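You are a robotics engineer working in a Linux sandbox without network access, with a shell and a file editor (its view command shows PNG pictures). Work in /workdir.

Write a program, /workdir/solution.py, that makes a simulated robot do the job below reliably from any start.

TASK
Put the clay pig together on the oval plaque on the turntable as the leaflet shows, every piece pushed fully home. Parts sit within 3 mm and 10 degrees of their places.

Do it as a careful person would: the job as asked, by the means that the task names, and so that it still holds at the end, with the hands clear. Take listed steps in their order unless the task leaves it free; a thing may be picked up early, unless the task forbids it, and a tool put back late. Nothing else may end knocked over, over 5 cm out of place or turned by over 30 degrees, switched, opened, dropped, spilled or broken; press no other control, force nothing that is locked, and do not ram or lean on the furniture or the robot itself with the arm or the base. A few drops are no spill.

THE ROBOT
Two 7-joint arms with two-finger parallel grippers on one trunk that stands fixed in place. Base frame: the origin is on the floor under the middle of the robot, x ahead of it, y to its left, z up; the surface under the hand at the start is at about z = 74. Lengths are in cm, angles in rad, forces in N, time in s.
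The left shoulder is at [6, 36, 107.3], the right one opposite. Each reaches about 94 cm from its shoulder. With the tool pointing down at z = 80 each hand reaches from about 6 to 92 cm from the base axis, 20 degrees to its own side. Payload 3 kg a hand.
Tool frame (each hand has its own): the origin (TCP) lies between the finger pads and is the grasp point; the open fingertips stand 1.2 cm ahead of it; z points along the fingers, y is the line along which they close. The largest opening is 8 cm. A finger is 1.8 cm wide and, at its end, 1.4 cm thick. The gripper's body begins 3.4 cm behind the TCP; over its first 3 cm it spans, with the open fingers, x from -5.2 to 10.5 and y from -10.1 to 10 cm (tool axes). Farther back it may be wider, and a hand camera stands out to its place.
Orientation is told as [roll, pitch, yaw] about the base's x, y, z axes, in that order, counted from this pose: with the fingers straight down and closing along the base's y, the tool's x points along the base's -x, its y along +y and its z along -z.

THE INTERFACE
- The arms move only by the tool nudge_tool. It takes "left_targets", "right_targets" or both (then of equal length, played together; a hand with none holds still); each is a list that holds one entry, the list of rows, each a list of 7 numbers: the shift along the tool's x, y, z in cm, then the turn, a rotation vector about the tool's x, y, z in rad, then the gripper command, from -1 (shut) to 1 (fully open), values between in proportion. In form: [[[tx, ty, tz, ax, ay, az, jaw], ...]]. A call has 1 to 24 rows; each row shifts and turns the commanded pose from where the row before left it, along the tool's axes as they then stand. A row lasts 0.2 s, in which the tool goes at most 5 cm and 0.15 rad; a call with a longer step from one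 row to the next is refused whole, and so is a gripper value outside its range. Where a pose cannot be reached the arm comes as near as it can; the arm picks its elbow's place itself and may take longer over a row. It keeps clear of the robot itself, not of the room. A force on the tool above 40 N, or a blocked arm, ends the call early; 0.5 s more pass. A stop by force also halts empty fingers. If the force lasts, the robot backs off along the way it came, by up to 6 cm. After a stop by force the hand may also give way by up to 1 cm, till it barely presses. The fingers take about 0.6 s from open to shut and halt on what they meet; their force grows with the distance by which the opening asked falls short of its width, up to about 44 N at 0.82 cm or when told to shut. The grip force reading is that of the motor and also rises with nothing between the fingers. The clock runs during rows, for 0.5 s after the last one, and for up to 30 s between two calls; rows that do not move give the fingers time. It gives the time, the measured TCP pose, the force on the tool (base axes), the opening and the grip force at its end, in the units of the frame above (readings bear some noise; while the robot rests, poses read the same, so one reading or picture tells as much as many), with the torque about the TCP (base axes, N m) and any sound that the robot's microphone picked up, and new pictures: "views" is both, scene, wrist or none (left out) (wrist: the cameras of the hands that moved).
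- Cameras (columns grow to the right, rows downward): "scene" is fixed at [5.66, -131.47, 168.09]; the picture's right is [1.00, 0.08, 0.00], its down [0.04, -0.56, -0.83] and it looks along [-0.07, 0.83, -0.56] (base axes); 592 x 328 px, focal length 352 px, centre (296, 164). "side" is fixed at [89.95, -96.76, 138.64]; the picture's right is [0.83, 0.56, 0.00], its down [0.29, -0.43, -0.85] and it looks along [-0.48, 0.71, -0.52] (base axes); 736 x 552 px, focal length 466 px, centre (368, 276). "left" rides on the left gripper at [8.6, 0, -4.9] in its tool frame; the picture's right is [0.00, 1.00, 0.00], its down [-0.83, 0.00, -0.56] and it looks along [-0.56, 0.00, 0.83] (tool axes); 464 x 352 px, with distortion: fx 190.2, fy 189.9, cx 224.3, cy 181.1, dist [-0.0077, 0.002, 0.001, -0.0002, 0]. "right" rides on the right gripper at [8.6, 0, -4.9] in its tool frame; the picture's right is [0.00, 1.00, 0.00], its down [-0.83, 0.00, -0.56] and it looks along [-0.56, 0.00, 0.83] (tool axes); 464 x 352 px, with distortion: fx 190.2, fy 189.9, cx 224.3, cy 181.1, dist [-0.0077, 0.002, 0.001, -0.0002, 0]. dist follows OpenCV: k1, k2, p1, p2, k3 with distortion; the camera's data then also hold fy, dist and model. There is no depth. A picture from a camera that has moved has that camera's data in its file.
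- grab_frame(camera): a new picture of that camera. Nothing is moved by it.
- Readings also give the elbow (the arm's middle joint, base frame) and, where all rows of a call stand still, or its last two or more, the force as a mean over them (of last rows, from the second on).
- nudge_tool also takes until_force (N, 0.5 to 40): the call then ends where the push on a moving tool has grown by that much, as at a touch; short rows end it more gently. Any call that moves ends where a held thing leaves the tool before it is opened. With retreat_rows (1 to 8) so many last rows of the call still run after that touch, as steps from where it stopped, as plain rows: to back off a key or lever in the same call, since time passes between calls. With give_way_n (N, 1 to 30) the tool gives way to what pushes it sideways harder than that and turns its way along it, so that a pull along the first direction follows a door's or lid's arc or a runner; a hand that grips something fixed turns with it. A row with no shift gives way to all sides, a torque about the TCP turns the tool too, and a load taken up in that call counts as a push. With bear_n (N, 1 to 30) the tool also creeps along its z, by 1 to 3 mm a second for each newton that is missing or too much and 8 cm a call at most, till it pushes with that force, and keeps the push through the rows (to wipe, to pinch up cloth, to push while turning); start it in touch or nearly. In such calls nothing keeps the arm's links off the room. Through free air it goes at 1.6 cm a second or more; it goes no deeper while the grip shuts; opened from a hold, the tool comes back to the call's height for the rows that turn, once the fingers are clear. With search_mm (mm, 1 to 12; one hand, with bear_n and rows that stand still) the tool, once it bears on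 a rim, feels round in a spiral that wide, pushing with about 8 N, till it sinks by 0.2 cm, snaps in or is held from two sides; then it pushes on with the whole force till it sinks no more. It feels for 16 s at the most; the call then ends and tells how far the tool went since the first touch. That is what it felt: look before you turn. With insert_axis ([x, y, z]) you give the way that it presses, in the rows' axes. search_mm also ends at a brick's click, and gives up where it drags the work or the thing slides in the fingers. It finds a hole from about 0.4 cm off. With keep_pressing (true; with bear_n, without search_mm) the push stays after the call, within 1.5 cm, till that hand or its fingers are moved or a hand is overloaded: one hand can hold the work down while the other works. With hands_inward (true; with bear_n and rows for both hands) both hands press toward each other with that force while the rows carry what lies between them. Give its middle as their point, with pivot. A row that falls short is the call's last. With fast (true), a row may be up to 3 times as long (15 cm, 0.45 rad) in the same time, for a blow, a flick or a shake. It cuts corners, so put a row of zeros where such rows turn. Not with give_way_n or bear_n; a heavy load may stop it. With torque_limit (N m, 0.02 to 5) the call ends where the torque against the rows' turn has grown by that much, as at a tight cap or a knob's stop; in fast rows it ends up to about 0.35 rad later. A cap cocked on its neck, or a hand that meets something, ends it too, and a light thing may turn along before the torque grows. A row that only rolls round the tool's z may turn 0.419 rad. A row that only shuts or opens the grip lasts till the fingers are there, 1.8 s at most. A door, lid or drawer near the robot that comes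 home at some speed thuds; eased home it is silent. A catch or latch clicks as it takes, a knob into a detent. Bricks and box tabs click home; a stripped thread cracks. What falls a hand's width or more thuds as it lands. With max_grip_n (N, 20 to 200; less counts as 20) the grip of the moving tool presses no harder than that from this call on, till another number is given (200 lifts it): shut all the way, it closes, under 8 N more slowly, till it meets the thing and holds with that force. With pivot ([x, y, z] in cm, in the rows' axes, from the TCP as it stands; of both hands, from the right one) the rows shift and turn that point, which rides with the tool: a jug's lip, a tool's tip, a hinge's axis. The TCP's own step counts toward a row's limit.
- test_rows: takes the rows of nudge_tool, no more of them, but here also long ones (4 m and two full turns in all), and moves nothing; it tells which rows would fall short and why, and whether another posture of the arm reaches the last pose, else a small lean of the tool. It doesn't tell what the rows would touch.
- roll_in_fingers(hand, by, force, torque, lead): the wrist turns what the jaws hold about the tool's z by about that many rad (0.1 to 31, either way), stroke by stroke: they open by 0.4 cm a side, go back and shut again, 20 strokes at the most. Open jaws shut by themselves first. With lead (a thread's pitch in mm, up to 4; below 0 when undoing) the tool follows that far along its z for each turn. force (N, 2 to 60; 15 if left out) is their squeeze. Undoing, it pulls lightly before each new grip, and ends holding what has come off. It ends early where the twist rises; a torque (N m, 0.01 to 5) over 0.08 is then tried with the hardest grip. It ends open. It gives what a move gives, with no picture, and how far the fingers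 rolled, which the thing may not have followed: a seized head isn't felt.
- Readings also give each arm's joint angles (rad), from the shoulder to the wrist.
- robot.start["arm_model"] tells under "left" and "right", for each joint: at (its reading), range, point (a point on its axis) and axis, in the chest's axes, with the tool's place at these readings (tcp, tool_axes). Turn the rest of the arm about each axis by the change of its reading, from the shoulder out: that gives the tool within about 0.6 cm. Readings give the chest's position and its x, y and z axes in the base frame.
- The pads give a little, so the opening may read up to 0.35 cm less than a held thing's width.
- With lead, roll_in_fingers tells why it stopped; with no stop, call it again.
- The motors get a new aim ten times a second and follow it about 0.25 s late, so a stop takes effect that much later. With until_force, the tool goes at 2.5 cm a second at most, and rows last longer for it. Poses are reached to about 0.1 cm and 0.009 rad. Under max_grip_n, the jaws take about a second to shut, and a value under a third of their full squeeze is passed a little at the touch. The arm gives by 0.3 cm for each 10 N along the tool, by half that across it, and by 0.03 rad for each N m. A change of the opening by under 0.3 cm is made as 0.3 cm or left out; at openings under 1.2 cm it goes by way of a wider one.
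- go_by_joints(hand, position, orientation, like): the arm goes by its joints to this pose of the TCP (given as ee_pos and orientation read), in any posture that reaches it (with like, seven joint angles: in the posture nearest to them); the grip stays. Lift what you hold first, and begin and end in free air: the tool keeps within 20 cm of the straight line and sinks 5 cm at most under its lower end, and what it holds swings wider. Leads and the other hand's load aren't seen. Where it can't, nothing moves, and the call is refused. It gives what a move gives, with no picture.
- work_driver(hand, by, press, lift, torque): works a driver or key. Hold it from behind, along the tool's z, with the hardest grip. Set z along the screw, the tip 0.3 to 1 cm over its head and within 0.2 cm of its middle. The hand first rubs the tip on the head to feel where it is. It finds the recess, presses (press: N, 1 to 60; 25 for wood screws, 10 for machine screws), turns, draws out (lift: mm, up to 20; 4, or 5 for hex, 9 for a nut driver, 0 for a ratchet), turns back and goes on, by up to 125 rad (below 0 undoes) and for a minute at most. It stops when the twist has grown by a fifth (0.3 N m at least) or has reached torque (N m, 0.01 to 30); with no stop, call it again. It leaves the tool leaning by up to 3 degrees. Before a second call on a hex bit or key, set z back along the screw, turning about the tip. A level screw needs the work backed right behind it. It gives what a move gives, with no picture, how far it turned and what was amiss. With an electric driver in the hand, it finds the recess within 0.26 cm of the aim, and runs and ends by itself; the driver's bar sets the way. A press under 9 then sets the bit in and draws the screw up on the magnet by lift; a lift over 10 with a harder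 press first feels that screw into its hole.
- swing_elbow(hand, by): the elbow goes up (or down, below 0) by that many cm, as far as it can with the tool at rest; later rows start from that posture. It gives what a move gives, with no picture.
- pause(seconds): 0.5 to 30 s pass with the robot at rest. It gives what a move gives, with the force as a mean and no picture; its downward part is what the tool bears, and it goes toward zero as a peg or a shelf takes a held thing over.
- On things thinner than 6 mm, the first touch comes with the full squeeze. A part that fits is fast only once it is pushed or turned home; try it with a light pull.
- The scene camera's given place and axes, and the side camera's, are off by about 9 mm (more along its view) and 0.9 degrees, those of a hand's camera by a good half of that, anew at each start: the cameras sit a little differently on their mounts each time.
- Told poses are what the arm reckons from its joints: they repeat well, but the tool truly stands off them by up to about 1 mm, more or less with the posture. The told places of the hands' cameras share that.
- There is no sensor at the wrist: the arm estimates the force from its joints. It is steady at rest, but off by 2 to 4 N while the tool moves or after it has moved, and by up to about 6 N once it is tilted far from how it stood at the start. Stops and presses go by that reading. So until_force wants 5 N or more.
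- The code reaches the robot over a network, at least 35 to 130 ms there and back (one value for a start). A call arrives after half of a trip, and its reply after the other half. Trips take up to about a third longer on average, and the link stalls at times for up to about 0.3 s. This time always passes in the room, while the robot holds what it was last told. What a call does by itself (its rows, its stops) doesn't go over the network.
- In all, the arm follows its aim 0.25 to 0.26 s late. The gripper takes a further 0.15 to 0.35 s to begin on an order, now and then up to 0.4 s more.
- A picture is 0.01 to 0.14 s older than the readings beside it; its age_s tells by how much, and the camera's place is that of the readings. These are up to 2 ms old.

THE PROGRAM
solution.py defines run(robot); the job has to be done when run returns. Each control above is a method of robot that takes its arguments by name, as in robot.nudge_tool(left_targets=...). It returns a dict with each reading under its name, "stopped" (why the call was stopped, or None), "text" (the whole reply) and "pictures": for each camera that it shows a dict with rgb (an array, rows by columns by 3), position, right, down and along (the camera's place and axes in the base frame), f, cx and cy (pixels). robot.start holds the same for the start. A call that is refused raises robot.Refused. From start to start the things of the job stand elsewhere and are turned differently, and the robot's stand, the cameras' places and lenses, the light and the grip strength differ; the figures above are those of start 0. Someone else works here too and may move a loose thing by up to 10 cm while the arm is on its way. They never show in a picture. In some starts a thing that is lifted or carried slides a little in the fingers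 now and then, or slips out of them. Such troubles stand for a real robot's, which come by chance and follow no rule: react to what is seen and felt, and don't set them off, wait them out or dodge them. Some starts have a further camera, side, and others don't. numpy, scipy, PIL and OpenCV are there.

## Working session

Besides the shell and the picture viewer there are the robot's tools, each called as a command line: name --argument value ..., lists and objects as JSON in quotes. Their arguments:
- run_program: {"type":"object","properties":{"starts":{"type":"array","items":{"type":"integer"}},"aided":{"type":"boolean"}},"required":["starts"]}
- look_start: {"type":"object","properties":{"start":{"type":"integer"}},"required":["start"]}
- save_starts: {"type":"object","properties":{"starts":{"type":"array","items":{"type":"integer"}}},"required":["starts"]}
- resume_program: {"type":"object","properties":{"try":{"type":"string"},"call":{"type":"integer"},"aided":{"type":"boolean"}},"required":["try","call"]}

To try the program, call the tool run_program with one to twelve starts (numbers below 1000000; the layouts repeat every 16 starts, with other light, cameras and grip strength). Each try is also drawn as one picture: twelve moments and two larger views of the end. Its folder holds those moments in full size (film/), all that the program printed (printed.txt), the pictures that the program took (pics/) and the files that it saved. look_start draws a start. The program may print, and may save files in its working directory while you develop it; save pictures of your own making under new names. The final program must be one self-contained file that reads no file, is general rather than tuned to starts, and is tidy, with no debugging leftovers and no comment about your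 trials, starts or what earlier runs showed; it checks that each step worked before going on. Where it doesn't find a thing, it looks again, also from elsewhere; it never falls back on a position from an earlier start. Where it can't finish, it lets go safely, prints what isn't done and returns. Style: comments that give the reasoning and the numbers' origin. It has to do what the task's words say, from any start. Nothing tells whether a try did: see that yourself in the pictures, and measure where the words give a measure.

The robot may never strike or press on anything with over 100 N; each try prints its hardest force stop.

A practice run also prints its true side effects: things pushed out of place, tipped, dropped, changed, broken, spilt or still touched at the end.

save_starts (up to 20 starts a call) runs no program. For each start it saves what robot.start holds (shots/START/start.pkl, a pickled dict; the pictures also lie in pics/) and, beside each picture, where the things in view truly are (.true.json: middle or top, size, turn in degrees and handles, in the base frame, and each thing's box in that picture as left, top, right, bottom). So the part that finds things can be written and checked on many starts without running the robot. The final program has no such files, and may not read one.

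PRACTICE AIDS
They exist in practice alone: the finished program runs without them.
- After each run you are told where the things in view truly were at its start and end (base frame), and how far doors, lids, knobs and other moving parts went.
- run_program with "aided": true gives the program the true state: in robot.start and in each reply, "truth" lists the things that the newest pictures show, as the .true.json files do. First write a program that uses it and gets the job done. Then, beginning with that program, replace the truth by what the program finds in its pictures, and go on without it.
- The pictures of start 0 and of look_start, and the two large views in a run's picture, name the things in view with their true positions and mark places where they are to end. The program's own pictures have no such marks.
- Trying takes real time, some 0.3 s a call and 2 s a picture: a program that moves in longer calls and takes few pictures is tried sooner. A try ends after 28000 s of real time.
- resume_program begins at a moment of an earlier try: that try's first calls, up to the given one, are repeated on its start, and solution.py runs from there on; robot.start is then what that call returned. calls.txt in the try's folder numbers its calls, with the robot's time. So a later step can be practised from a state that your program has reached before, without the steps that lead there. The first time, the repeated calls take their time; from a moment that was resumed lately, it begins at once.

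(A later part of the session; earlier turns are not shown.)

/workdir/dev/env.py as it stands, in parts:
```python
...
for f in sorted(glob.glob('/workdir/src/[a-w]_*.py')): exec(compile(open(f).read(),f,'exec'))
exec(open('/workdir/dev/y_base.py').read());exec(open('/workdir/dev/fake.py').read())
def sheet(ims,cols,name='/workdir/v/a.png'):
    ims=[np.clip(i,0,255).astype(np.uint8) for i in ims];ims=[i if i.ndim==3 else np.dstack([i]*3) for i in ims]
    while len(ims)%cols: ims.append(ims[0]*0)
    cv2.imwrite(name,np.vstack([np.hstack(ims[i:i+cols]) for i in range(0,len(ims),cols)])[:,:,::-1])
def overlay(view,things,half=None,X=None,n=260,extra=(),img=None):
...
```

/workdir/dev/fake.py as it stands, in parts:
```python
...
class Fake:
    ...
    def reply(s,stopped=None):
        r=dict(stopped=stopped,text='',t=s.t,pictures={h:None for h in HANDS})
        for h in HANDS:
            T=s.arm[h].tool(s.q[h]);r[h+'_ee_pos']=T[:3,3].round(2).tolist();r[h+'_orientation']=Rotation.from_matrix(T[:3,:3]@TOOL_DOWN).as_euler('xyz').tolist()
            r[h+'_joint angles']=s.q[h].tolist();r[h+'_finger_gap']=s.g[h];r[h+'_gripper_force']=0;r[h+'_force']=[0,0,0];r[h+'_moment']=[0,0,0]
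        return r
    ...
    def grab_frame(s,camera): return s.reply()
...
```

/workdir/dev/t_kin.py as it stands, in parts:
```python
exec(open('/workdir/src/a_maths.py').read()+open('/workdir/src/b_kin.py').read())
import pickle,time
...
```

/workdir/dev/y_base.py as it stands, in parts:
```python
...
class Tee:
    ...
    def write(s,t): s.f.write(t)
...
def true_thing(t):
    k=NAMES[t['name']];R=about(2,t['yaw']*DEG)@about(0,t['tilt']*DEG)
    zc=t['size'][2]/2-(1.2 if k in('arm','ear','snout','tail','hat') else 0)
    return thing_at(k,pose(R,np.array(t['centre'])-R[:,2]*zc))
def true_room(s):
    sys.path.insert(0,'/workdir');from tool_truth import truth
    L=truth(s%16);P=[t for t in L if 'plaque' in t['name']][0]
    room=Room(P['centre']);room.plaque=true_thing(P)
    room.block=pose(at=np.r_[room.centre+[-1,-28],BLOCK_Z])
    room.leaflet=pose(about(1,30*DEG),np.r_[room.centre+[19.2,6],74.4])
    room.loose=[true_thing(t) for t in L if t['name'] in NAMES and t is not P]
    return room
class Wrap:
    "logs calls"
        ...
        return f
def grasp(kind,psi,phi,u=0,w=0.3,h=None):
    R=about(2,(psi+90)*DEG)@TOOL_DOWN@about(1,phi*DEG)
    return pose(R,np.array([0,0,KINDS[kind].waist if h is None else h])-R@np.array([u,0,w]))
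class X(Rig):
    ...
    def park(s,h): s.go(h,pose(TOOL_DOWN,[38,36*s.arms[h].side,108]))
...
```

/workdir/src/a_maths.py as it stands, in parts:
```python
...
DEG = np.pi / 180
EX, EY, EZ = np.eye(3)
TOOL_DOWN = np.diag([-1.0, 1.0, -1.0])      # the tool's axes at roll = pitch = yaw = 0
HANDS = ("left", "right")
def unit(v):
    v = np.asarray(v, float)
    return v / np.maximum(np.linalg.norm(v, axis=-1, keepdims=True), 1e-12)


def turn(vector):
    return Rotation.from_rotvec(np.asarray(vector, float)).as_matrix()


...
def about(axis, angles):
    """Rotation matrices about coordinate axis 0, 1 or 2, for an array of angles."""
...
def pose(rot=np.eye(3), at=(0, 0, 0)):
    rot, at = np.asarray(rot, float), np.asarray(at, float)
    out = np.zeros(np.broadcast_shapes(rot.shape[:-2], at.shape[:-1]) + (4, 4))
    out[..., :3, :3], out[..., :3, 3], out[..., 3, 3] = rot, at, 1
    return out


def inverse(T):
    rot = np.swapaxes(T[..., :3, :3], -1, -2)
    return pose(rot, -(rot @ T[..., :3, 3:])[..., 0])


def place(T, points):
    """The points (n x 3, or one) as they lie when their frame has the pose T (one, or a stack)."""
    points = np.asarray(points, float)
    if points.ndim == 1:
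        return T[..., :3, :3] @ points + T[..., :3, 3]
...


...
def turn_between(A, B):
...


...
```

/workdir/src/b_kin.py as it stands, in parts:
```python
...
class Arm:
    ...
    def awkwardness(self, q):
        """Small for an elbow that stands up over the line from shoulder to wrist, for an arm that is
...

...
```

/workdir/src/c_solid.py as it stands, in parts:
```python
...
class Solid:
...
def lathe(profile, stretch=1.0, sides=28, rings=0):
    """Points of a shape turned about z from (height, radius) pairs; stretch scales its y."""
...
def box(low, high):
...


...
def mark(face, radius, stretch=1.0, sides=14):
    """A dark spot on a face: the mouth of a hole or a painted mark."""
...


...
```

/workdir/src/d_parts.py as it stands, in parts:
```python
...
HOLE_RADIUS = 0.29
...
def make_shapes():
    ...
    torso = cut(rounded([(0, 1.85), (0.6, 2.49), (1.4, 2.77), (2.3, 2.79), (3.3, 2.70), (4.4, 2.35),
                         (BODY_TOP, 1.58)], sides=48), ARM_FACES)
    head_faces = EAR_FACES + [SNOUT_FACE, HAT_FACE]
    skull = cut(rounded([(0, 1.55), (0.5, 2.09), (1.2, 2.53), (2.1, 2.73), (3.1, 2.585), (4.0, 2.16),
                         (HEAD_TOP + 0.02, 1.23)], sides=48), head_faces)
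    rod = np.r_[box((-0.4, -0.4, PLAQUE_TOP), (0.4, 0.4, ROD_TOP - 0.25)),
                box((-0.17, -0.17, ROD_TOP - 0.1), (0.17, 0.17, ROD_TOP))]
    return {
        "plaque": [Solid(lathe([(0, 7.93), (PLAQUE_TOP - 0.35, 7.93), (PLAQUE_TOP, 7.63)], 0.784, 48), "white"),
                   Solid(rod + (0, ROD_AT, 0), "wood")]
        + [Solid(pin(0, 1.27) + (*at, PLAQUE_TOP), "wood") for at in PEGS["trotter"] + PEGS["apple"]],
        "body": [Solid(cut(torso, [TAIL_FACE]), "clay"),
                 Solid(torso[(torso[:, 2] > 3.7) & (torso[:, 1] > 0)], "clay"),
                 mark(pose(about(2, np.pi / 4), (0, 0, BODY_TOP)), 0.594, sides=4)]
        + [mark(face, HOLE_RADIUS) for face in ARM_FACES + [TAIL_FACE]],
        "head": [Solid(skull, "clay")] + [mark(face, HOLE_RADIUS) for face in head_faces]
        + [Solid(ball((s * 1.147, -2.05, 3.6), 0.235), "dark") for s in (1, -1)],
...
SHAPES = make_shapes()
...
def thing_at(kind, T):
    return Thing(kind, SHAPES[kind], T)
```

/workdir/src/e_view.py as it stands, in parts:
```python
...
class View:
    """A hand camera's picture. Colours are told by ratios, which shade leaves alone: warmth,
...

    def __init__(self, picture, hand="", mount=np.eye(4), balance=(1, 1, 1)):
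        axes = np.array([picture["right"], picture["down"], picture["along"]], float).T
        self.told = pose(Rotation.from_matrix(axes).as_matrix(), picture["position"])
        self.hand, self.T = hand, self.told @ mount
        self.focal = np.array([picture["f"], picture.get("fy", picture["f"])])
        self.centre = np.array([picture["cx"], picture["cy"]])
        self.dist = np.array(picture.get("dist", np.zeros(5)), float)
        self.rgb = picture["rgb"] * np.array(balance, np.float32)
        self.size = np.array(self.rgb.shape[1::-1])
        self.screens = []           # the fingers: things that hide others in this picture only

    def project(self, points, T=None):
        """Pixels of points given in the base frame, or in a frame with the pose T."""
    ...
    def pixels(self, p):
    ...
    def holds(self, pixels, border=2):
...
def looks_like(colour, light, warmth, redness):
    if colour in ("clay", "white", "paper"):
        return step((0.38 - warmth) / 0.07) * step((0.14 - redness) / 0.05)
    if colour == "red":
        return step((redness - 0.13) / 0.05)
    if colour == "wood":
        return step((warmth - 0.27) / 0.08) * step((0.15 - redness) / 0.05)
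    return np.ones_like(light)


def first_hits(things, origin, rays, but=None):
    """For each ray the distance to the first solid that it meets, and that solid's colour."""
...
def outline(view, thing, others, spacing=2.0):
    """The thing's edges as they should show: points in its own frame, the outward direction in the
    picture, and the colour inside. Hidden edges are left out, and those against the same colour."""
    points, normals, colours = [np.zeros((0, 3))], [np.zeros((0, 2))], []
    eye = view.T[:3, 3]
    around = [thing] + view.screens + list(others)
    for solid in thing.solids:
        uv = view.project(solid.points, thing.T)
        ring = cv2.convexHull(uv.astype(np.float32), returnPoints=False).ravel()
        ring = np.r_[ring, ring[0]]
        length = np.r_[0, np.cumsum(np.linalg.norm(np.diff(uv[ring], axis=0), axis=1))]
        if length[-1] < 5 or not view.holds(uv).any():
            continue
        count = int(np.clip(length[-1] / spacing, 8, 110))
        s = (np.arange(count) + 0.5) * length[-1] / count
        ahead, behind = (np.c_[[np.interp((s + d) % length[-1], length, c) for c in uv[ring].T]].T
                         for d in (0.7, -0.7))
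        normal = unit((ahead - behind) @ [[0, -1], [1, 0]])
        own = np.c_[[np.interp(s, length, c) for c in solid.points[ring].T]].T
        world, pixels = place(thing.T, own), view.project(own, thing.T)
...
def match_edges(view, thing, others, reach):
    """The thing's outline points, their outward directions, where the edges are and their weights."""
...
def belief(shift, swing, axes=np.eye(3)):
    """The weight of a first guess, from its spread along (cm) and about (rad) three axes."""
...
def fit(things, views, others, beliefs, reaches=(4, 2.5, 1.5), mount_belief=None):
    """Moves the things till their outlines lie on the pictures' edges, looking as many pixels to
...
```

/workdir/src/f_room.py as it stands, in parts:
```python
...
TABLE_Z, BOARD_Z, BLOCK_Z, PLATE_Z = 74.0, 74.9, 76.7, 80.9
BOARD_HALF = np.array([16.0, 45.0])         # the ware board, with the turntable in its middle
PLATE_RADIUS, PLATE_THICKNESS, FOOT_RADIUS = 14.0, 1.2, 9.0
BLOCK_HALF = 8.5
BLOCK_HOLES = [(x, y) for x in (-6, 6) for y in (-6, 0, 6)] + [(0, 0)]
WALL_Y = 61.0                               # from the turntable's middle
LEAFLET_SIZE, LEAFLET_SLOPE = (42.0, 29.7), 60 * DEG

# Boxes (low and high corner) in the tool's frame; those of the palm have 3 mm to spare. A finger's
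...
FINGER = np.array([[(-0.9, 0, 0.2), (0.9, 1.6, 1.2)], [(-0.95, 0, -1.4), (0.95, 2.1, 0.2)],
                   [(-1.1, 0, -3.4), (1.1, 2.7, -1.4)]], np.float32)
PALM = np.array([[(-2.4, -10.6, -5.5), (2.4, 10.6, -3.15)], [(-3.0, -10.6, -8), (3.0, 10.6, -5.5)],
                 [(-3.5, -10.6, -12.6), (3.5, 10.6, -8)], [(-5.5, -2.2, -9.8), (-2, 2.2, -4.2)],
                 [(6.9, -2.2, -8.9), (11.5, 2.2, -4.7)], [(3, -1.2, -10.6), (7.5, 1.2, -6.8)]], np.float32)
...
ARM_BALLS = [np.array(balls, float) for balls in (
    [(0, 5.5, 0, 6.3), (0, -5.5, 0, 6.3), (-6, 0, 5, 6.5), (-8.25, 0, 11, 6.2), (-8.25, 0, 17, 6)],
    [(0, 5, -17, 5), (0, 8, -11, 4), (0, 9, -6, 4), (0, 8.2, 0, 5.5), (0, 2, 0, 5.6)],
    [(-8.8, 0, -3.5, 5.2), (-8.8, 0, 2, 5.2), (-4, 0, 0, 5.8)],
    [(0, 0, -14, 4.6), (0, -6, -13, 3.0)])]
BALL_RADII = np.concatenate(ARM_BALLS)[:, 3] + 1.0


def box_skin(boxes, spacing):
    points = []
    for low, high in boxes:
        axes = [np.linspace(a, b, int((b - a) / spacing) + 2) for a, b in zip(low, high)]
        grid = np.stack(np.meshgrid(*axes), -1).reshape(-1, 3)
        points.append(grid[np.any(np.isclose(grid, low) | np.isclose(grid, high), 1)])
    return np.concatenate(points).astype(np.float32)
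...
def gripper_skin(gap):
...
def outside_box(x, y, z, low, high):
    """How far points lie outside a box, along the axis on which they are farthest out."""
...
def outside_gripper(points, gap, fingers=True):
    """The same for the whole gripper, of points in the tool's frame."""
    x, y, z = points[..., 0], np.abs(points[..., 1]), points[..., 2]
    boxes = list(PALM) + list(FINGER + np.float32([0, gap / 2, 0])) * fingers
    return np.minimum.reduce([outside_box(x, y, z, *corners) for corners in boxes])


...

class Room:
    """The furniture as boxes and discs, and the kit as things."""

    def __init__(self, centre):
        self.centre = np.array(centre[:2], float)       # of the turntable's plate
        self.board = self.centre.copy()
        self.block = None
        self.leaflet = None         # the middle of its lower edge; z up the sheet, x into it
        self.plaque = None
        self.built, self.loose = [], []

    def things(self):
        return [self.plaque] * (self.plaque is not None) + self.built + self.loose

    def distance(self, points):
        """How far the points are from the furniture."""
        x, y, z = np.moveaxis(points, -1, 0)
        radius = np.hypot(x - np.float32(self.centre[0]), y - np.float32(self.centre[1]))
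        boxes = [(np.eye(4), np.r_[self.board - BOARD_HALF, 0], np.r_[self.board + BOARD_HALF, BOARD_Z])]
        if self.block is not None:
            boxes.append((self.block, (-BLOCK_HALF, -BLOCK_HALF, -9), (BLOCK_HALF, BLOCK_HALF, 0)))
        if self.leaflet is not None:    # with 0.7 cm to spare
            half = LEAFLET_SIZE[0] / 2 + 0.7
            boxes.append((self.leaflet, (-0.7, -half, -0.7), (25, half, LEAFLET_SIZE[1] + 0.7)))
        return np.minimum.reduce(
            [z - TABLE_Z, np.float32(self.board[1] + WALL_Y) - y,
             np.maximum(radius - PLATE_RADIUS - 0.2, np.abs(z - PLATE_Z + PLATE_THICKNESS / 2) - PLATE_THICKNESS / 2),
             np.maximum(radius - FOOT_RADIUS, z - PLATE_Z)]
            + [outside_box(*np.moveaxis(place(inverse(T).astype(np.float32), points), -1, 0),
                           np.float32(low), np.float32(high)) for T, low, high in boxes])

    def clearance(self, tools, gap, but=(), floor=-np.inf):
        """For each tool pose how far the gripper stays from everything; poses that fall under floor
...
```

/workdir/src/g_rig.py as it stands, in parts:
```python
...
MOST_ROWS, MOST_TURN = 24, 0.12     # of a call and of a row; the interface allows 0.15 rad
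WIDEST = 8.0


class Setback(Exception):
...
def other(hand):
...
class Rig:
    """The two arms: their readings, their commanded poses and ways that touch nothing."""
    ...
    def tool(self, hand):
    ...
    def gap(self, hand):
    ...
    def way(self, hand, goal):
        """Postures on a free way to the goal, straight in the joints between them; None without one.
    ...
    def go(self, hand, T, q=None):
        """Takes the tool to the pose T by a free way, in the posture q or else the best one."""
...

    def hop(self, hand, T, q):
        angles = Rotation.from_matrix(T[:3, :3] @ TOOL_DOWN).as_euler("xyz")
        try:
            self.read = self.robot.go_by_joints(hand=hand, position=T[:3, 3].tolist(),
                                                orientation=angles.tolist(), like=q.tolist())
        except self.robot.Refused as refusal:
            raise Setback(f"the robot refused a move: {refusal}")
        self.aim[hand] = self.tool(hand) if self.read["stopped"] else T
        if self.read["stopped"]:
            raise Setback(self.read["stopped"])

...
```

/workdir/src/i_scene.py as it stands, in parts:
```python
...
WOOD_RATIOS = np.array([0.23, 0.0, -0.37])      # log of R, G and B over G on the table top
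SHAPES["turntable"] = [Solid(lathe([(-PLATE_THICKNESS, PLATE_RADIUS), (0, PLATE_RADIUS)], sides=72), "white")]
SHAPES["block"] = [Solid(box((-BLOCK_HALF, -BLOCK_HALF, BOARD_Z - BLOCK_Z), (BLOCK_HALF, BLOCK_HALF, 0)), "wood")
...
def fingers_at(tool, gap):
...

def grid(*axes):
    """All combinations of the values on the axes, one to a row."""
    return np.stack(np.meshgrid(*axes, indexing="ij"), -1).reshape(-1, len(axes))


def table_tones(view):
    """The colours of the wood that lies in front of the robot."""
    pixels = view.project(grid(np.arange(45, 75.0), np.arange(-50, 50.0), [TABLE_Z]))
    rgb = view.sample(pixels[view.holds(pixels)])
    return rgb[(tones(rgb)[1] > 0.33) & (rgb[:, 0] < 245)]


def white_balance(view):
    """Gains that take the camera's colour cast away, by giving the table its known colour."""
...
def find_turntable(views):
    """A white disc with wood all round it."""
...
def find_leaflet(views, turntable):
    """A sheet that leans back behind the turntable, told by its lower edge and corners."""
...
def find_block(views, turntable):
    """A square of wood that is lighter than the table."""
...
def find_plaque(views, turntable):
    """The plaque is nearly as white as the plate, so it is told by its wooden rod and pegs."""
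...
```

View /workdir/v/a.png

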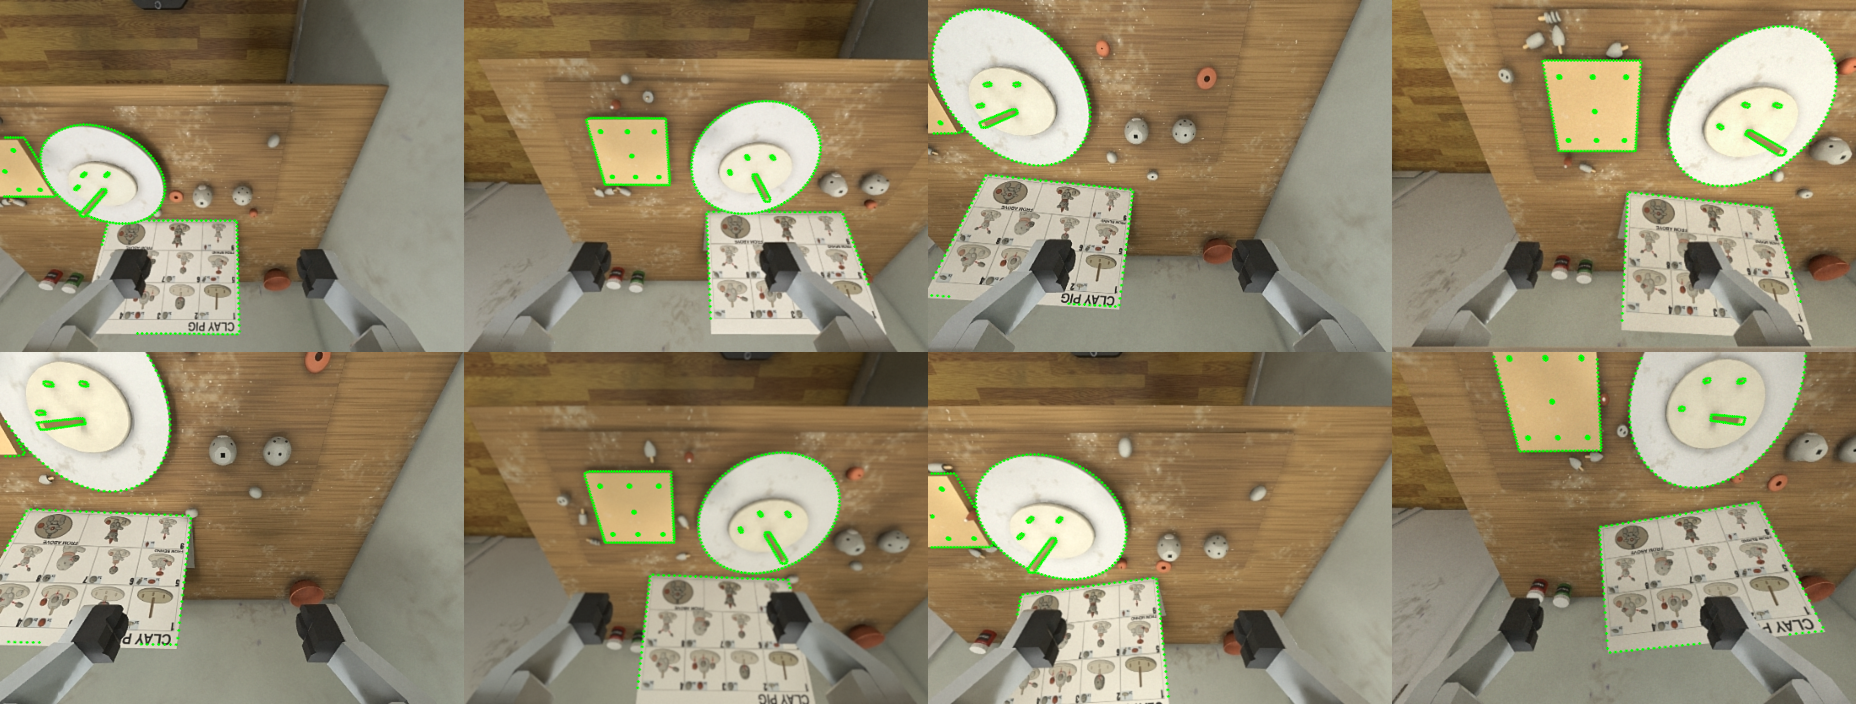

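```bash
cd /workdir; sed -i 's/0.784, 48), "white")/0.784, 48), "cream")/' src/d_parts.py; sed -i 's/("clay", "white", "paper")/("clay", "white", "cream", "paper")/' src/e_view.py
cat >> dev/env.py <<'EOF'
CAM=pose(np.array([[0,1,0],[-np.cos(.597),0,-np.sin(.597)],[-np.sin(.597),0,np.cos(.597)]]).T,[8.6,0,-4.9])
def load_views(run,s,source='told',tags=None):
    rig=Rig(Fake(s%16));S=rig.read;bal={h:white_balance(View(S['pictures'][h])) for h in HANDS};V=[]
    E=[dict(hand=h,pic=S['pictures'][h],read=S,tag='start') for h in HANDS]+pickle.load(open(f'/workdir/runs/{run}/log.pkl','rb'))
    for e in E:
        if tags and e['tag'] not in tags: continue
        h=e['hand'];rig.read=e['read'];v=View(e['pic'],h,balance=bal[h]);v.screens=fingers_at(rig.tool(h),rig.gap(h));v.tool=rig.tool(h)
        if source=='tool': v.told=v.T=rig.tool(h)@CAM
        V.append(v)
    return V
yaw=lambda T:round(np.degrees(np.arctan2(T[1,0],T[0,0])),1)
def calibrate(V):
    T,a=find_turntable(V[:2]);tt=thing_at('turntable',T);L,b=find_leaflet(V[:2],tt);B,c=find_block(V[:2],tt)
    th=[tt,thing_at('block',B),thing_at('leaflet',L)];bs=[belief((2,2,.03),.002),belief((2,2,.03),(.002,.002,.1)),belief((2,2,.2),(.01,.05,.1))]
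    fit(th[:2],V,th[2:],bs[:2],(10,6,3),belief(.35,.006))
    P,d=find_plaque(V,tt);th.insert(2,thing_at('plaque',P));bs.insert(2,bs[1])
    ta=fit(th[:3],V,th[3:],bs[:3],(4,2,1.5),belief(.35,.006));tl=fit(th[3:],V,th[:3],bs[3:],(6,3,2))
    return th,np.r_[ta,tl]
EOF
cat > /tmp/t.py <<'EOF'
exec(open('/workdir/dev/env.py').read())
np.set_printoptions(precision=2)
for s in (0,2,4,7):
  for src in('told','tool'):
    V=load_views(f'013_start{s}',s,src);R=true_room(s);t0=time.time()
    th,ta=calibrate(V)
    res=[]
    for v in V:
        r=[]
        for t in th[:3]:
            p,n,e,w=match_edges(v,t,[o for o in th if o is not t],2)
            if len(p): r+=list(np.sum((e-v.project(p,t.T))*n,1)[w>.5])
        res.append(np.median(np.abs(r))*1.48 if r else 0)
    print(s,src,*[f"{t.T[:3,3]-np.r_[R.centre,0]}{yaw(t.T)}" for t in th],np.degrees(np.arccos(th[3].T[2,2])).round(1),ta[:,0]/ta[:,1],round(time.time()-t0,1))
    print('    ',np.array(res),np.mean(res).round(3),*[(inverse(v.told)@v.T)[:3,3] for v in V[:2]])
    if s==0 and src=='told': sheet([overlay(v,th) for v in V[4:]],4)
EOF
python3 /tmp/t.py
```

```text
0 told [ 0.07  0.04 80.84]-0.0 [ -0.99 -27.99  76.69]-0.0 [ 0.03  0.02 80.98]-90.3 [19.24 11.98 74.69]-0.4 29.2 [0.84 0.83 0.58 0.79] 1.8
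     [0.48 0.47 0.66 0.84 0.5  0.53 0.58 0.3  0.23 0.28 0.39 0.41] 0.474 [-0.   -0.33 -0.33] [ 0.17  0.22 -0.2 ]
0 tool [ 0.05 -0.01 80.82]-0.0 [ -1.   -28.03  76.71]-0.1 [ 0.05 -0.   80.96]-90.0 [19.26 11.98 74.56]-0.1 29.4 [0.88 0.82 0.58 0.8 ] 1.7
     [0.55 0.44 0.61 0.32 0.34 0.47 0.38 0.24 0.21 0.24 0.41 0.36] 0.38 [ 0.1  -0.36 -0.27] [ 0.14  0.2  -0.12]
2 told [-0.   -0.   80.82]-0.0 [ -1.05 -28.01  76.71]-0.1 [-0.03  0.01 80.96]-90.1 [23.25  0.14 74.5 ]-7.7 29.9 [0.86 0.92 0.59 0.91] 1.6
     [0.7  0.3  0.33 0.18 0.97 0.38 0.18 0.19 0.35 0.31 0.41] 0.391 [-0.02  0.34  0.38] [ 0.2  -0.02 -0.74]
2 tool [ 0.04  0.02 80.82]-0.0 [ -1.   -27.99  76.72]-0.1 [ 0.02  0.03 80.95]-90.0 [23.3   0.16 74.52]-7.6 30.1 [0.88 0.92 0.61 0.91] 1.6
     [0.57 0.26 0.4  0.21 0.37 0.32 0.21 0.19 0.23 0.32 0.35] 0.312 [-0.03  0.43  0.36] [ 0.15  0.02 -0.66]
4 told [-0.04  0.08 80.84]0.0 [ -0.99 -27.94  76.69]0.1 [-0.02  0.09 80.95]-90.0 [23.94  2.04 74.38]-1.1 30.0 [0.88 0.73 0.57 0.88] 1.3
     [0.44 0.49 1.66 0.46 0.53 0.43 0.39 0.63] 0.63 [0.27 0.28 0.52] [-0.3   0.26 -0.39]
4 tool [ 0.    0.   80.84]0.0 [ -1.   -27.99  76.7 ]-0.0 [ 0.    0.02 80.95]-90.0 [23.97  1.91 74.42]-1.2 30.1 [0.9  0.78 0.57 0.88] 1.3
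     [0.51 0.46 0.91 0.46 0.52 0.41 0.32 0.45] 0.504 [0.25 0.28 0.49] [-0.33  0.24 -0.33]
7 told [ 0.05  0.07 80.8 ]-0.0 [ -1.02 -27.95  76.64]-0.0 [ 0.03  0.04 80.94]-90.2 [24.01 -0.28 74.59]10.3 29.6 [0.85 0.88 0.57 0.84] 1.7
     [0.43 0.41 1.36 1.51 0.79 0.73 0.51 0.38 0.28 0.36 0.55 0.46] 0.647 [ 0.17 -0.36  1.04] [-0.31  0.12  0.45]
7 tool [ 0.03  0.05 80.81]0.0 [ -1.05 -27.97  76.67]-0.1 [ 0.02  0.05 80.95]-90.1 [23.93 -0.29 74.62]10.3 29.9 [0.9  0.87 0.6  0.86] 1.7
     [0.44 0.45 0.33 0.19 0.45 0.45 0.39 0.44 0.35 0.28 0.39 0.4 ] 0.38 [ 0.18 -0.24  1.07] [-0.28  0.09  0.47]
```

View /workdir/v/a.png

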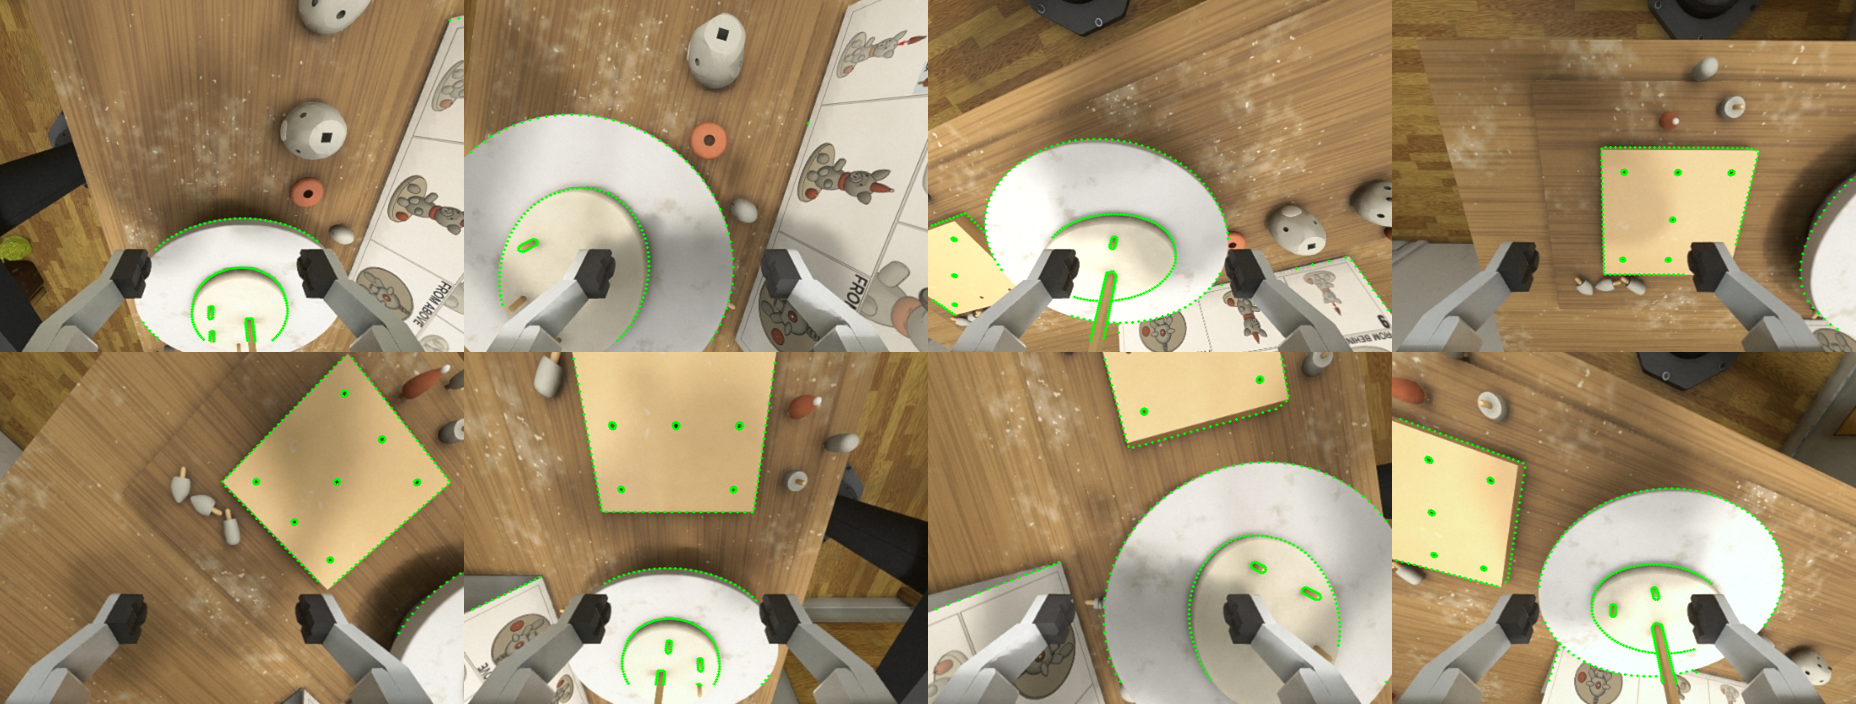

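```bash
cd /workdir
python3 - <<'EOF'
s=open('src/e_view.py').read()
a=s.index('    def __init__(self, picture');b=s.index('        self.focal')
s=s[:a]+'''    def __init__(self, picture, hand, T, balance=(1, 1, 1)):
        self.hand, self.T = hand, T
'''+s[b:]
s=s.replace('''        uv = view.project(solid.points, thing.T)
        ring =''','''        seen = place(inverse(view.T) @ thing.T, solid.points)
        uv = view.pixels(seen)
        if seen[:, 2].min() < 1 or np.any(uv.max(0) < 0) or np.any(uv.min(0) > view.size):
            continue
        ring =''')
s=s.replace("if length[-1] < 5 or not view.holds(uv).any():","if length[-1] < 5:")
open('src/e_view.py','w').write(s)

s=open('src/f_room.py').read()
a=s.index('class Room');b=s.index('    def things')
s=s[:a]+'''class Room:
    """The furniture and the kit."""

    def __init__(self, turntable, block, leaflet, plaque):
        self.turntable, self.block, self.leaflet, self.plaque = turntable, block, leaflet, plaque
        self.built, self.loose = [], []

    @property
    def centre(self):
        return self.turntable.T[:2, 3]

    def furniture(self):
        return [self.turntable, self.block, self.leaflet]

'''+s[b:]
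s=s.replace("return [self.plaque] * (self.plaque is not None) + self.built + self.loose","return [self.plaque] + self.built + self.loose")
a=s.index('        boxes = [(np.eye(4), np.r_[self.board');b=s.index('        return np.minimum.reduce(\n            [z - TABLE_Z')
s=s[:a]+'''        half = LEAFLET_SIZE[0] / 2 + 0.5        # the leaflet and its stand, with 0.5 cm to spare
        boxes = [(np.eye(4), np.r_[self.centre - BOARD_HALF, 0], np.r_[self.centre + BOARD_HALF, BOARD_Z]),
                 (self.block.T, (-BLOCK_HALF, -BLOCK_HALF, -9), (BLOCK_HALF, BLOCK_HALF, 0)),
                 (self.leaflet.T, (-0.5, -half, -1), (25, half, LEAFLET_SIZE[1] + 0.5))]
'''+s[b:]
s=s.replace("self.board[1] + WALL_Y","self.centre[1] + WALL_Y")
s=s.replace('''LEAFLET_SIZE, LEAFLET_SLOPE = (42.0, 29.7), 60 * DEG
''','''LEAFLET_SIZE, LEAFLET_SLOPE = (42.0, 29.7), 60 * DEG    # an A3 sheet
TABLE_FRONT, TABLE_END = -20.5, -55.0       # its near edge and its right end, from there too

# The origins lie in the middles of the plate's and the block's tops and of the leaflet's lower edge.
SHAPES["turntable"] = [Solid(lathe([(-PLATE_THICKNESS, PLATE_RADIUS), (0, PLATE_RADIUS)], sides=72), "white")]
SHAPES["block"] = ([Solid(box((-BLOCK_HALF, -BLOCK_HALF, BOARD_Z - BLOCK_Z), (BLOCK_HALF, BLOCK_HALF, 0)), "wood")]
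                   + [mark(pose(at=(x, y, 0)), HOLE_RADIUS) for x, y in BLOCK_HOLES])
SHAPES["leaflet"] = [Solid(box((0, y, low), (0.1, y + LEAFLET_SIZE[0] / 3, high)), "paper")
                     for y in LEAFLET_SIZE[0] * (np.arange(3) / 3 - 0.5)
                     for low, high in ((0, 10), (10, LEAFLET_SIZE[1]))]
''')
s=s.replace('''BALL_RADII = np.concatenate(ARM_BALLS)[:, 3] + 1.0
''','''BALL_RADII = np.concatenate(ARM_BALLS)[:, 3] + 1.0
SHAPES["finger"] = [Solid(box(low - 0.1, high + 0.1), "grip") for low, high in FINGER]
SHAPES["palm"] = [Solid(box(*PALM[0]), "grip")]


def fingers_at(tool, gap):
    return [thing_at("palm", tool)] + [thing_at("finger", tool @ pose(about(2, a)) @ pose(at=gap / 2 * EY))
                                       for a in (0, np.pi)]
''')
open('src/f_room.py','w').write(s)

s=open('src/i_scene.py').read()
a=s.index('SHAPES["turntable"]');b=s.index('def grid')
s=s[:a]+'\n\n'+s[b:]
a=s.index('def grid');b=s.index('def table_tones')
g=s[a:b];s=s[:a]+s[b:]
open('src/i_scene.py','w').write(s)
s=open('src/a_maths.py').read()
s=s.replace('def turn(vector)',g+'def turn(vector)')
open('src/a_maths.py','w').write(s)

s=open('dev/y_base.py').read()
a=s.index('    room=Room(P');b=s.index('    room.loose=')
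s=s[:a]+'''    c=np.array(P['centre'][:2]);lx,ly,la=LEAF[s%16]
    room=Room(thing_at('turntable',pose(at=np.r_[c,PLATE_Z])),thing_at('block',pose(at=np.r_[c+[-1,-28],BLOCK_Z])),thing_at('leaflet',pose(about(2,la*DEG)@about(1,30*DEG),np.r_[c+[lx,ly],74.5])),true_thing(P))
'''+s[b:]
s=s.replace('def true_room','LEAF=[(19.2,12,0),(21.2,1,-4),(23.3,.2,-7.6),(22.4,-6.3,-3.6),(24,2,-1.2),(19.2,3.1,-1.4),(22,7.7,-.9),(23.9,-.3,10.3),(23.2,-2.8,6.5),(23.4,-3.5,0),(22.3,3,-8),(20.7,7.2,-1.5),(23.2,9.3,-3),(23.9,3.2,-13),(23.7,-7.9,.4),(19.6,11.7,-3.2)]\ndef true_room')
s=s.replace("    return room\n","    if s%16==7: room.loose.append(true_thing(dict(name='curly clay tail',yaw=-34,tilt=90,size=[1.3,1.3,3.4],centre=[49.2,-24.1,75.6])))\n    return room\n")
s=s[:s.index('def grasp(')]
open('dev/y_base.py','w').write(s)
s=open('src/g_rig.py').read()
s=s.replace('''    def hop(self, hand, T, q):''','''    def park(self, hand):
        """Takes the hand up and back to its own side, out of the other one's way."""
        T = pose(TOOL_DOWN, PARKED * [1, self.arms[hand].side, 1])
        if np.linalg.norm(self.tool(hand)[:3, 3] - T[:3, 3]) > 1:
            self.go(hand, T)

    def hop(self, hand, T, q):''')
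s=s.replace("WIDEST = 8.0\n","WIDEST = 8.0\nPARKED = np.array([36.0, 38.0, 108.0])\n")
open('src/g_rig.py','w').write(s)
EOF
cat > src/j_eyes.py <<'EOF'
# ----------------------------------------------------------------------------------------------
# Choosing where to look from
# ----------------------------------------------------------------------------------------------
FINGER_ROW = 0.3            # the fingers reach up to this slope under the picture's middle
MOUNT_BELIEF = belief(0.35, 0.006)      # the cameras sit some 5 mm and half a degree off


class Eyes:
    """The two hand cameras. Their poses are reckoned from the tools' readings, so that an error in
    those is the same in what is seen and in where the hand then goes."""

    def __init__(self, rig):
        self.rig, self.mounts, self.balances, self.first = rig, {}, {}, []
        for hand in HANDS:
            picture = rig.read["pictures"].get(hand) or rig.robot.grab_frame(camera=hand)["pictures"][hand]
            axes = np.array([picture["right"], picture["down"], picture["along"]], float).T
            told = pose(Rotation.from_matrix(axes).as_matrix(), picture["position"])
            self.mounts[hand] = inverse(rig.tool(hand)) @ told
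            self.balances[hand] = white_balance(View(picture, hand, told))
            self.first.append(self.view(hand, picture))

    def view(self, hand, picture):
        tool = self.rig.tool(hand)
        view = View(picture, hand, tool @ self.mounts[hand], self.balances[hand])
        view.tool, view.screens = tool, fingers_at(tool, self.rig.gap(hand))
        return view

    def take(self, hand):
        return self.view(hand, self.rig.robot.grab_frame(camera=hand)["pictures"][hand])

    def calibrate(self, views, things, beliefs, others, reaches):
        fit(things, views, others, beliefs, reaches, MOUNT_BELIEF)
        self.mounts.update({view.hand: inverse(view.tool) @ view.T for view in views})

    def sharpness(self, cameras, points):
        """For cameras and points [camera, point]: what a picture tells of the point's place, as a
        3 x 3 matrix in (pixels / cm) squared; zero where the point is out of the picture."""
        lens = self.first[0]
        seen = place(inverse(cameras), points)
        slope = seen[..., :2] / np.maximum(seen[..., 2:], 0.1)
        inside = lens.holds(slope * lens.focal + lens.centre, 14) & (slope[..., 1] < FINGER_ROW)
        rays = points - cameras[:, None, :3, 3]
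        weight = inside * lens.focal[0] ** 2 / np.sum(rays ** 2, -1)
        return weight[..., None, None] * (np.eye(3) - unit(rays)[..., None] * unit(rays)[..., None, :])

    def unhidden(self, camera, points, but):
        room, rays = self.rig.room, points - camera[:3, 3]
        things = [thing for thing in room.furniture() + room.things() if thing not in but]
        return first_hits(things, camera[:3, 3], unit(rays))[0] > np.linalg.norm(rays, axis=1) - 0.2

    def study(self, hand, points, views, distance, enough, but=(), foci=None, most=8, spare=1.2, floor=0):
        """Adds pictures to views, taken from about that far, till the points have been seen well
        and from different sides: till the log of the determinant of their sharpness is enough."""
        rig, mount = self.rig, self.mounts[hand]
        foci = points.mean(0, keepdims=True) if foci is None else foci
        yaw, pitch, side = grid(np.arange(0, 360, 30), [-28, -10, 8, 24], [0, -25, 25][:3 if len(foci) < 3 else 1]).T
        rot = about(2, yaw * DEG) @ about(1, pitch * DEG) @ TOOL_DOWN
        # The focus lies 24 degrees off the fingers' direction: in the middle of the free picture.
        sight = about(1, -24 * DEG) @ about(0, side * DEG) @ EZ * distance + mount[:3, 3]
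        tools = pose(rot, foci[:, None] - (rot @ sight[..., None])[..., 0]).reshape(-1, 4, 4)
        tools = tools[place(tools, gripper_skin(WIDEST)[::7])[..., 2].min(1) > floor]
        offers, postures = self.sharpness(tools @ mount, points), {}
        known = np.eye(3) + sum(self.sharpness(view.T[None], points)[0] * self.unhidden(view.T, points, but)[:, None, None]
                                for view in views)

        def worth(information):
            return np.minimum(np.linalg.slogdet(information)[1], enough).mean(-1)

        for _ in range(most):
            here = rig.tool(hand)
            trouble = 1 + np.linalg.norm(tools[:, :3, 3] - here[:3, 3], axis=1) / 150 + turn_between(tools, here) / 6
            gains = worth(known + offers) - worth(known)
            while True:             # only the most promising poses are checked for reach and free sight
                i = np.argmax(gains / trouble)
                if gains[i] < (0.06 if len(foci) > 1 else 0.3):
                    return
                if i in postures:
                    break
                free = rig.room.clearance(tools[i:i + 1], rig.gap(hand))[0] > spare
                q = rig.postures(hand, tools[i]) if free else []
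                postures[i] = q[0] if len(q) and rig.arms[hand].awkwardness(q[0]) < 4 else None
                offers[i] *= postures[i] is not None and self.unhidden(tools[i] @ mount, points, but)[:, None, None]
                gains[i] = worth(known + offers[i]) - worth(known)
            try:
                rig.go(hand, tools[i])
                views.append(self.take(hand))
                known = known + offers[i]
            except Setback:
                pass
            offers[i] = 0
EOF
cat > src/m_job.py <<'EOF'
# ----------------------------------------------------------------------------------------------
# The job
# ----------------------------------------------------------------------------------------------
ON_A_TOP = belief((2, 2, 0.03), (0.002, 0.002, 0.1))
LEAFLET_BELIEF = belief((2, 2, 0.2), (0.01, 0.02, 0.1))


class Job:
    def __init__(self, robot):
        self.rig = Rig(robot)
        self.eyes = Eyes(self.rig)

    def find_furniture(self):
        views = self.eyes.first
        turntable = thing_at("turntable", find_turntable(views)[0])
        block, leaflet, plaque = (thing_at(kind, find(views, turntable)[0]) for kind, find in
                                  (("block", find_block), ("leaflet", find_leaflet), ("plaque", find_plaque)))
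        self.eyes.calibrate(views, [turntable, block, leaflet], [belief((2, 2, 0.03), 0.002), ON_A_TOP, LEAFLET_BELIEF],
                            [], (6, 3, 1.5))
        self.room = self.rig.room = Room(turntable, block, leaflet, plaque)

    def floor_cells(self):
        """Points just over the table wherever a part can lie and be got at."""
        cells = grid(np.arange(TABLE_FRONT + 2, 24, 2.5), np.arange(-47.5, 48, 2.5), [BOARD_Z + 0.7])
        cells[:, :2] += self.room.centre
        cells[outside_box(*place(inverse(self.room.block.T), cells).T, (-BLOCK_HALF, -BLOCK_HALF, -9),
                          (BLOCK_HALF, BLOCK_HALF, 0)) < 0, 2] = BLOCK_Z + 0.7
        return cells[(np.linalg.norm(cells[:, :2] - self.room.centre, axis=1) > PLATE_RADIUS - 1.5)
                     & (self.room.distance(cells) > 0)]

    def survey(self, views):
        cells = self.floor_cells()
        for hand in HANDS:
            side = self.rig.arms[hand].side
            foci = grid([-11, 0, 13], side * np.array([3, 18, 34]), [BOARD_Z]) + np.r_[self.room.centre, 0]
            self.rig.park(other(hand))
            self.eyes.study(hand, cells[side * (cells[:, 1] - self.room.centre[1]) > -1], views, 23, 12.3, foci=foci,
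                            spare=2.5, floor=PLATE_Z + 2)

    def settle_furniture(self, views):
        room = self.room
        fixed = [belief((2, 2, 0.03), 0.002), ON_A_TOP]
        self.eyes.calibrate(views, [room.turntable, room.block], fixed, [room.leaflet], (10, 6, 3))
        room.plaque.T = find_plaque(views, room.turntable)[0]
        self.eyes.calibrate(views, [room.turntable, room.block, room.plaque], fixed + [ON_A_TOP], [room.leaflet],
                            (4, 2, 1.5))
        fit([room.leaflet], views, [room.turntable, room.plaque], [LEAFLET_BELIEF], (6, 3, 2))
EOF
cat > dev/e10.py <<'EOF'
def run(robot):
    sys.stdout=Tee();job=Job(Wrap(robot));t0=time.time();c0=time.process_time();log=[]
    take=job.eyes.view
    def view(h,pic):
        log.append(dict(tag='survey',hand=h,pic=pic,read={k:v for k,v in job.rig.read.items() if k not in('pictures','text')}));return take(h,pic)
    job.eyes.view=view
    job.find_furniture();views=list(job.eyes.first);job.survey(views)
    pickle.dump(log,open('log.pkl','wb'))
    job.settle_furniture(views)
    print([t.T[:3,3] for t in job.room.furniture()],len(views),'real',time.time()-t0,'cpu',time.process_time()-c0)
EOF
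sed -i "s/pictures={h:None for h in HANDS}/pictures=s.start['pictures']/" dev/fake.py
./build_x e10; ./fakerun 4 40 | cut -c1-60;  ./fakerun 1 40 | cut -c1-60; tail -1 /tmp/fk/log.txt
```

```text
#1    3.3 r go_by  -> [36.0, -38.0, 108.0] F[0, 0, 0] M[0, 0
#2    5.5 l go_by  -> [36.0, 38.0, 108.0] F[0, 0, 0] M[0, 0,
[array([69.9 ,  5.1 , 80.91]), array([ 69.15, -22.89,  76.69
#1    2.5 r go_by  -> [36.0, -38.0, 108.0] F[0, 0, 0] M[0, 0
#2    4.8 l go_by  -> [36.0, 38.0, 108.0] F[0, 0, 0] M[0, 0,
[array([ 54.94, -10.29,  80.89]), array([ 53.94, -38.45,  76
[array([ 54.94, -10.29,  80.89]), array([ 53.94, -38.45,  76.69]), array([76.14, -9.17, 74.57])] 2 real 1.2514262199401855 cpu 1.2531826360000002
```

```bash
cd /workdir; cat > /tmp/t.py <<'EOF'
exec(open('/workdir/dev/env.py').read())
job=Job(Fake(4));job.find_furniture();E=job.eyes
c=job.floor_cells();print(len(c),c[:3])
S=E.sharpness(np.array([v.T for v in E.first]),c);print(np.trace(S,axis1=2,axis2=3).max(1),(np.trace(S,axis1=2,axis2=3)>0).mean(1))
print(E.unhidden(E.first[0].T,c,()).mean())
go=job.rig.go
def g(h,T,q=None):
    try: go(h,T,q)
    except Setback as e: print(e,T[:3,3]);raise
job.rig.go=g
job.survey(list(E.first))
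EOF
python3 /tmp/t.py 2>&1 | tail
```

```text
587 [[ 51.26 -42.34  75.6 ]
 [ 51.26 -39.84  75.6 ]
 [ 51.26 -37.34  75.6 ]]
[37.83 55.87] [0.9  0.63]
0.8875638841567292
```

```bash
cd /workdir; sed -i 's/spare=2.5/spare=1.9/' src/m_job.py; ./build_x e10; ./fakerun 4 40 | cut -c1-60;  ./fakerun 1 40 | cut -c1-60; tail -1 /tmp/fk/log.txt
```

```text
#1    3.3 r go_by  -> [36.0, -38.0, 108.0] F[0, 0, 0] M[0, 0
#2    7.0 l go_by  -> [60.35, 29.71, 102.78] F[0, 0, 0] M[0,
#3   10.7 l go_by  -> [65.32, 46.17, 88.88] F[0, 0, 0] M[0, 
#5   13.9 l go_by  -> [73.62, 46.51, 88.88] F[0, 0, 0] M[0, 
#7   16.6 l go_by  -> [81.26, 39.5, 91.09] F[0, 0, 0] M[0, 0
#9   20.3 l go_by  -> [71.26, 26.42, 90.76] F[0, 0, 0] M[0, 
#11   22.6 l go_by  -> [62.62, 46.51, 88.88] F[0, 0, 0] M[0,
#13   24.9 l go_by  -> [81.26, 23.5, 91.09] F[0, 0, 0] M[0, 
#15   29.5 l go_by  -> [61.57, 33.24, 108.98] F[0, 0, 0] M[0
#16   34.0 l go_by  -> [36.0, 38.0, 108.0] F[0, 0, 0] M[0, 0
#17   37.2 r go_by  -> [49.03, -29.86, 101.92] F[0, 0, 0] M[
#18   40.5 r go_by  -> [51.72, -32.62, 88.56] F[0, 0, 0] M[0
#20   45.3 r go_by  -> [82.51, -36.83, 88.56] F[0, 0, 0] M[0
#22   46.8 r go_by  -> [82.51, -20.83, 88.56] F[0, 0, 0] M[0
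#24   51.1 r go_by  -> [73.14, -29.1, 90.36] F[0, 0, 0] M[0,
[array([69.15,  5.52, 80.93]), array([ 68.84, -22.53,  76.71
#1    2.5 r go_by  -> [36.0, -38.0, 108.0] F[0, 0, 0] M[0, 0
#2    6.2 l go_by  -> [52.09, 23.95, 98.76] F[0, 0, 0] M[0, 
#3   10.0 l go_by  -> [51.1, 30.4, 88.58] F[0, 0, 0] M[0, 0,
#5   12.5 l go_by  -> [58.85, 30.51, 88.58] F[0, 0, 0] M[0, 
#7   14.6 l go_by  -> [70.74, 25.42, 90.3] F[0, 0, 0] M[0, 0
#9   16.6 l go_by  -> [58.85, 14.51, 88.58] F[0, 0, 0] M[0, 
#11   18.7 l go_by  -> [47.85, 30.51, 88.58] F[0, 0, 0] M[0,
#13   23.7 l go_by  -> [37.31, 27.52, 88.58] F[0, 0, 0] M[0,
#15   27.1 l go_by  -> [44.81, 24.97, 102.19] F[0, 0, 0] M[0
#16   30.5 l go_by  -> [36.0, 38.0, 108.0] F[0, 0, 0] M[0, 0
#17   34.1 r go_by  -> [45.7, -57.54, 100.27] F[0, 0, 0] M[0
#18   37.7 r go_by  -> [36.62, -48.35, 88.48] F[0, 0, 0] M[0
#20   42.4 r go_by  -> [47.84, -63.0, 88.49] F[0, 0, 0] M[0,
#21   47.1 r go_by  -> [50.66, -51.53, 88.48] F[0, 0, 0] M[0
#23   51.3 r go_by  -> [72.17, -51.71, 88.48] F[0, 0, 0] M[0
#25   54.3 r go_by  -> [59.17, -35.71, 88.48] F[0, 0, 0] M[0
#27   56.7 r go_by  -> [45.87, -47.72, 90.45] F[0, 0, 0] M[0
[array([ 54.92, -10.49,  80.88]), array([ 54.25, -38.64,  76
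[array([ 54.92, -10.49,  80.88]), array([ 54.25, -38.64,  76.72]), array([76.05, -9.17, 74.67])] 13 real 2.820434331893921 cpu 2.823977181
```

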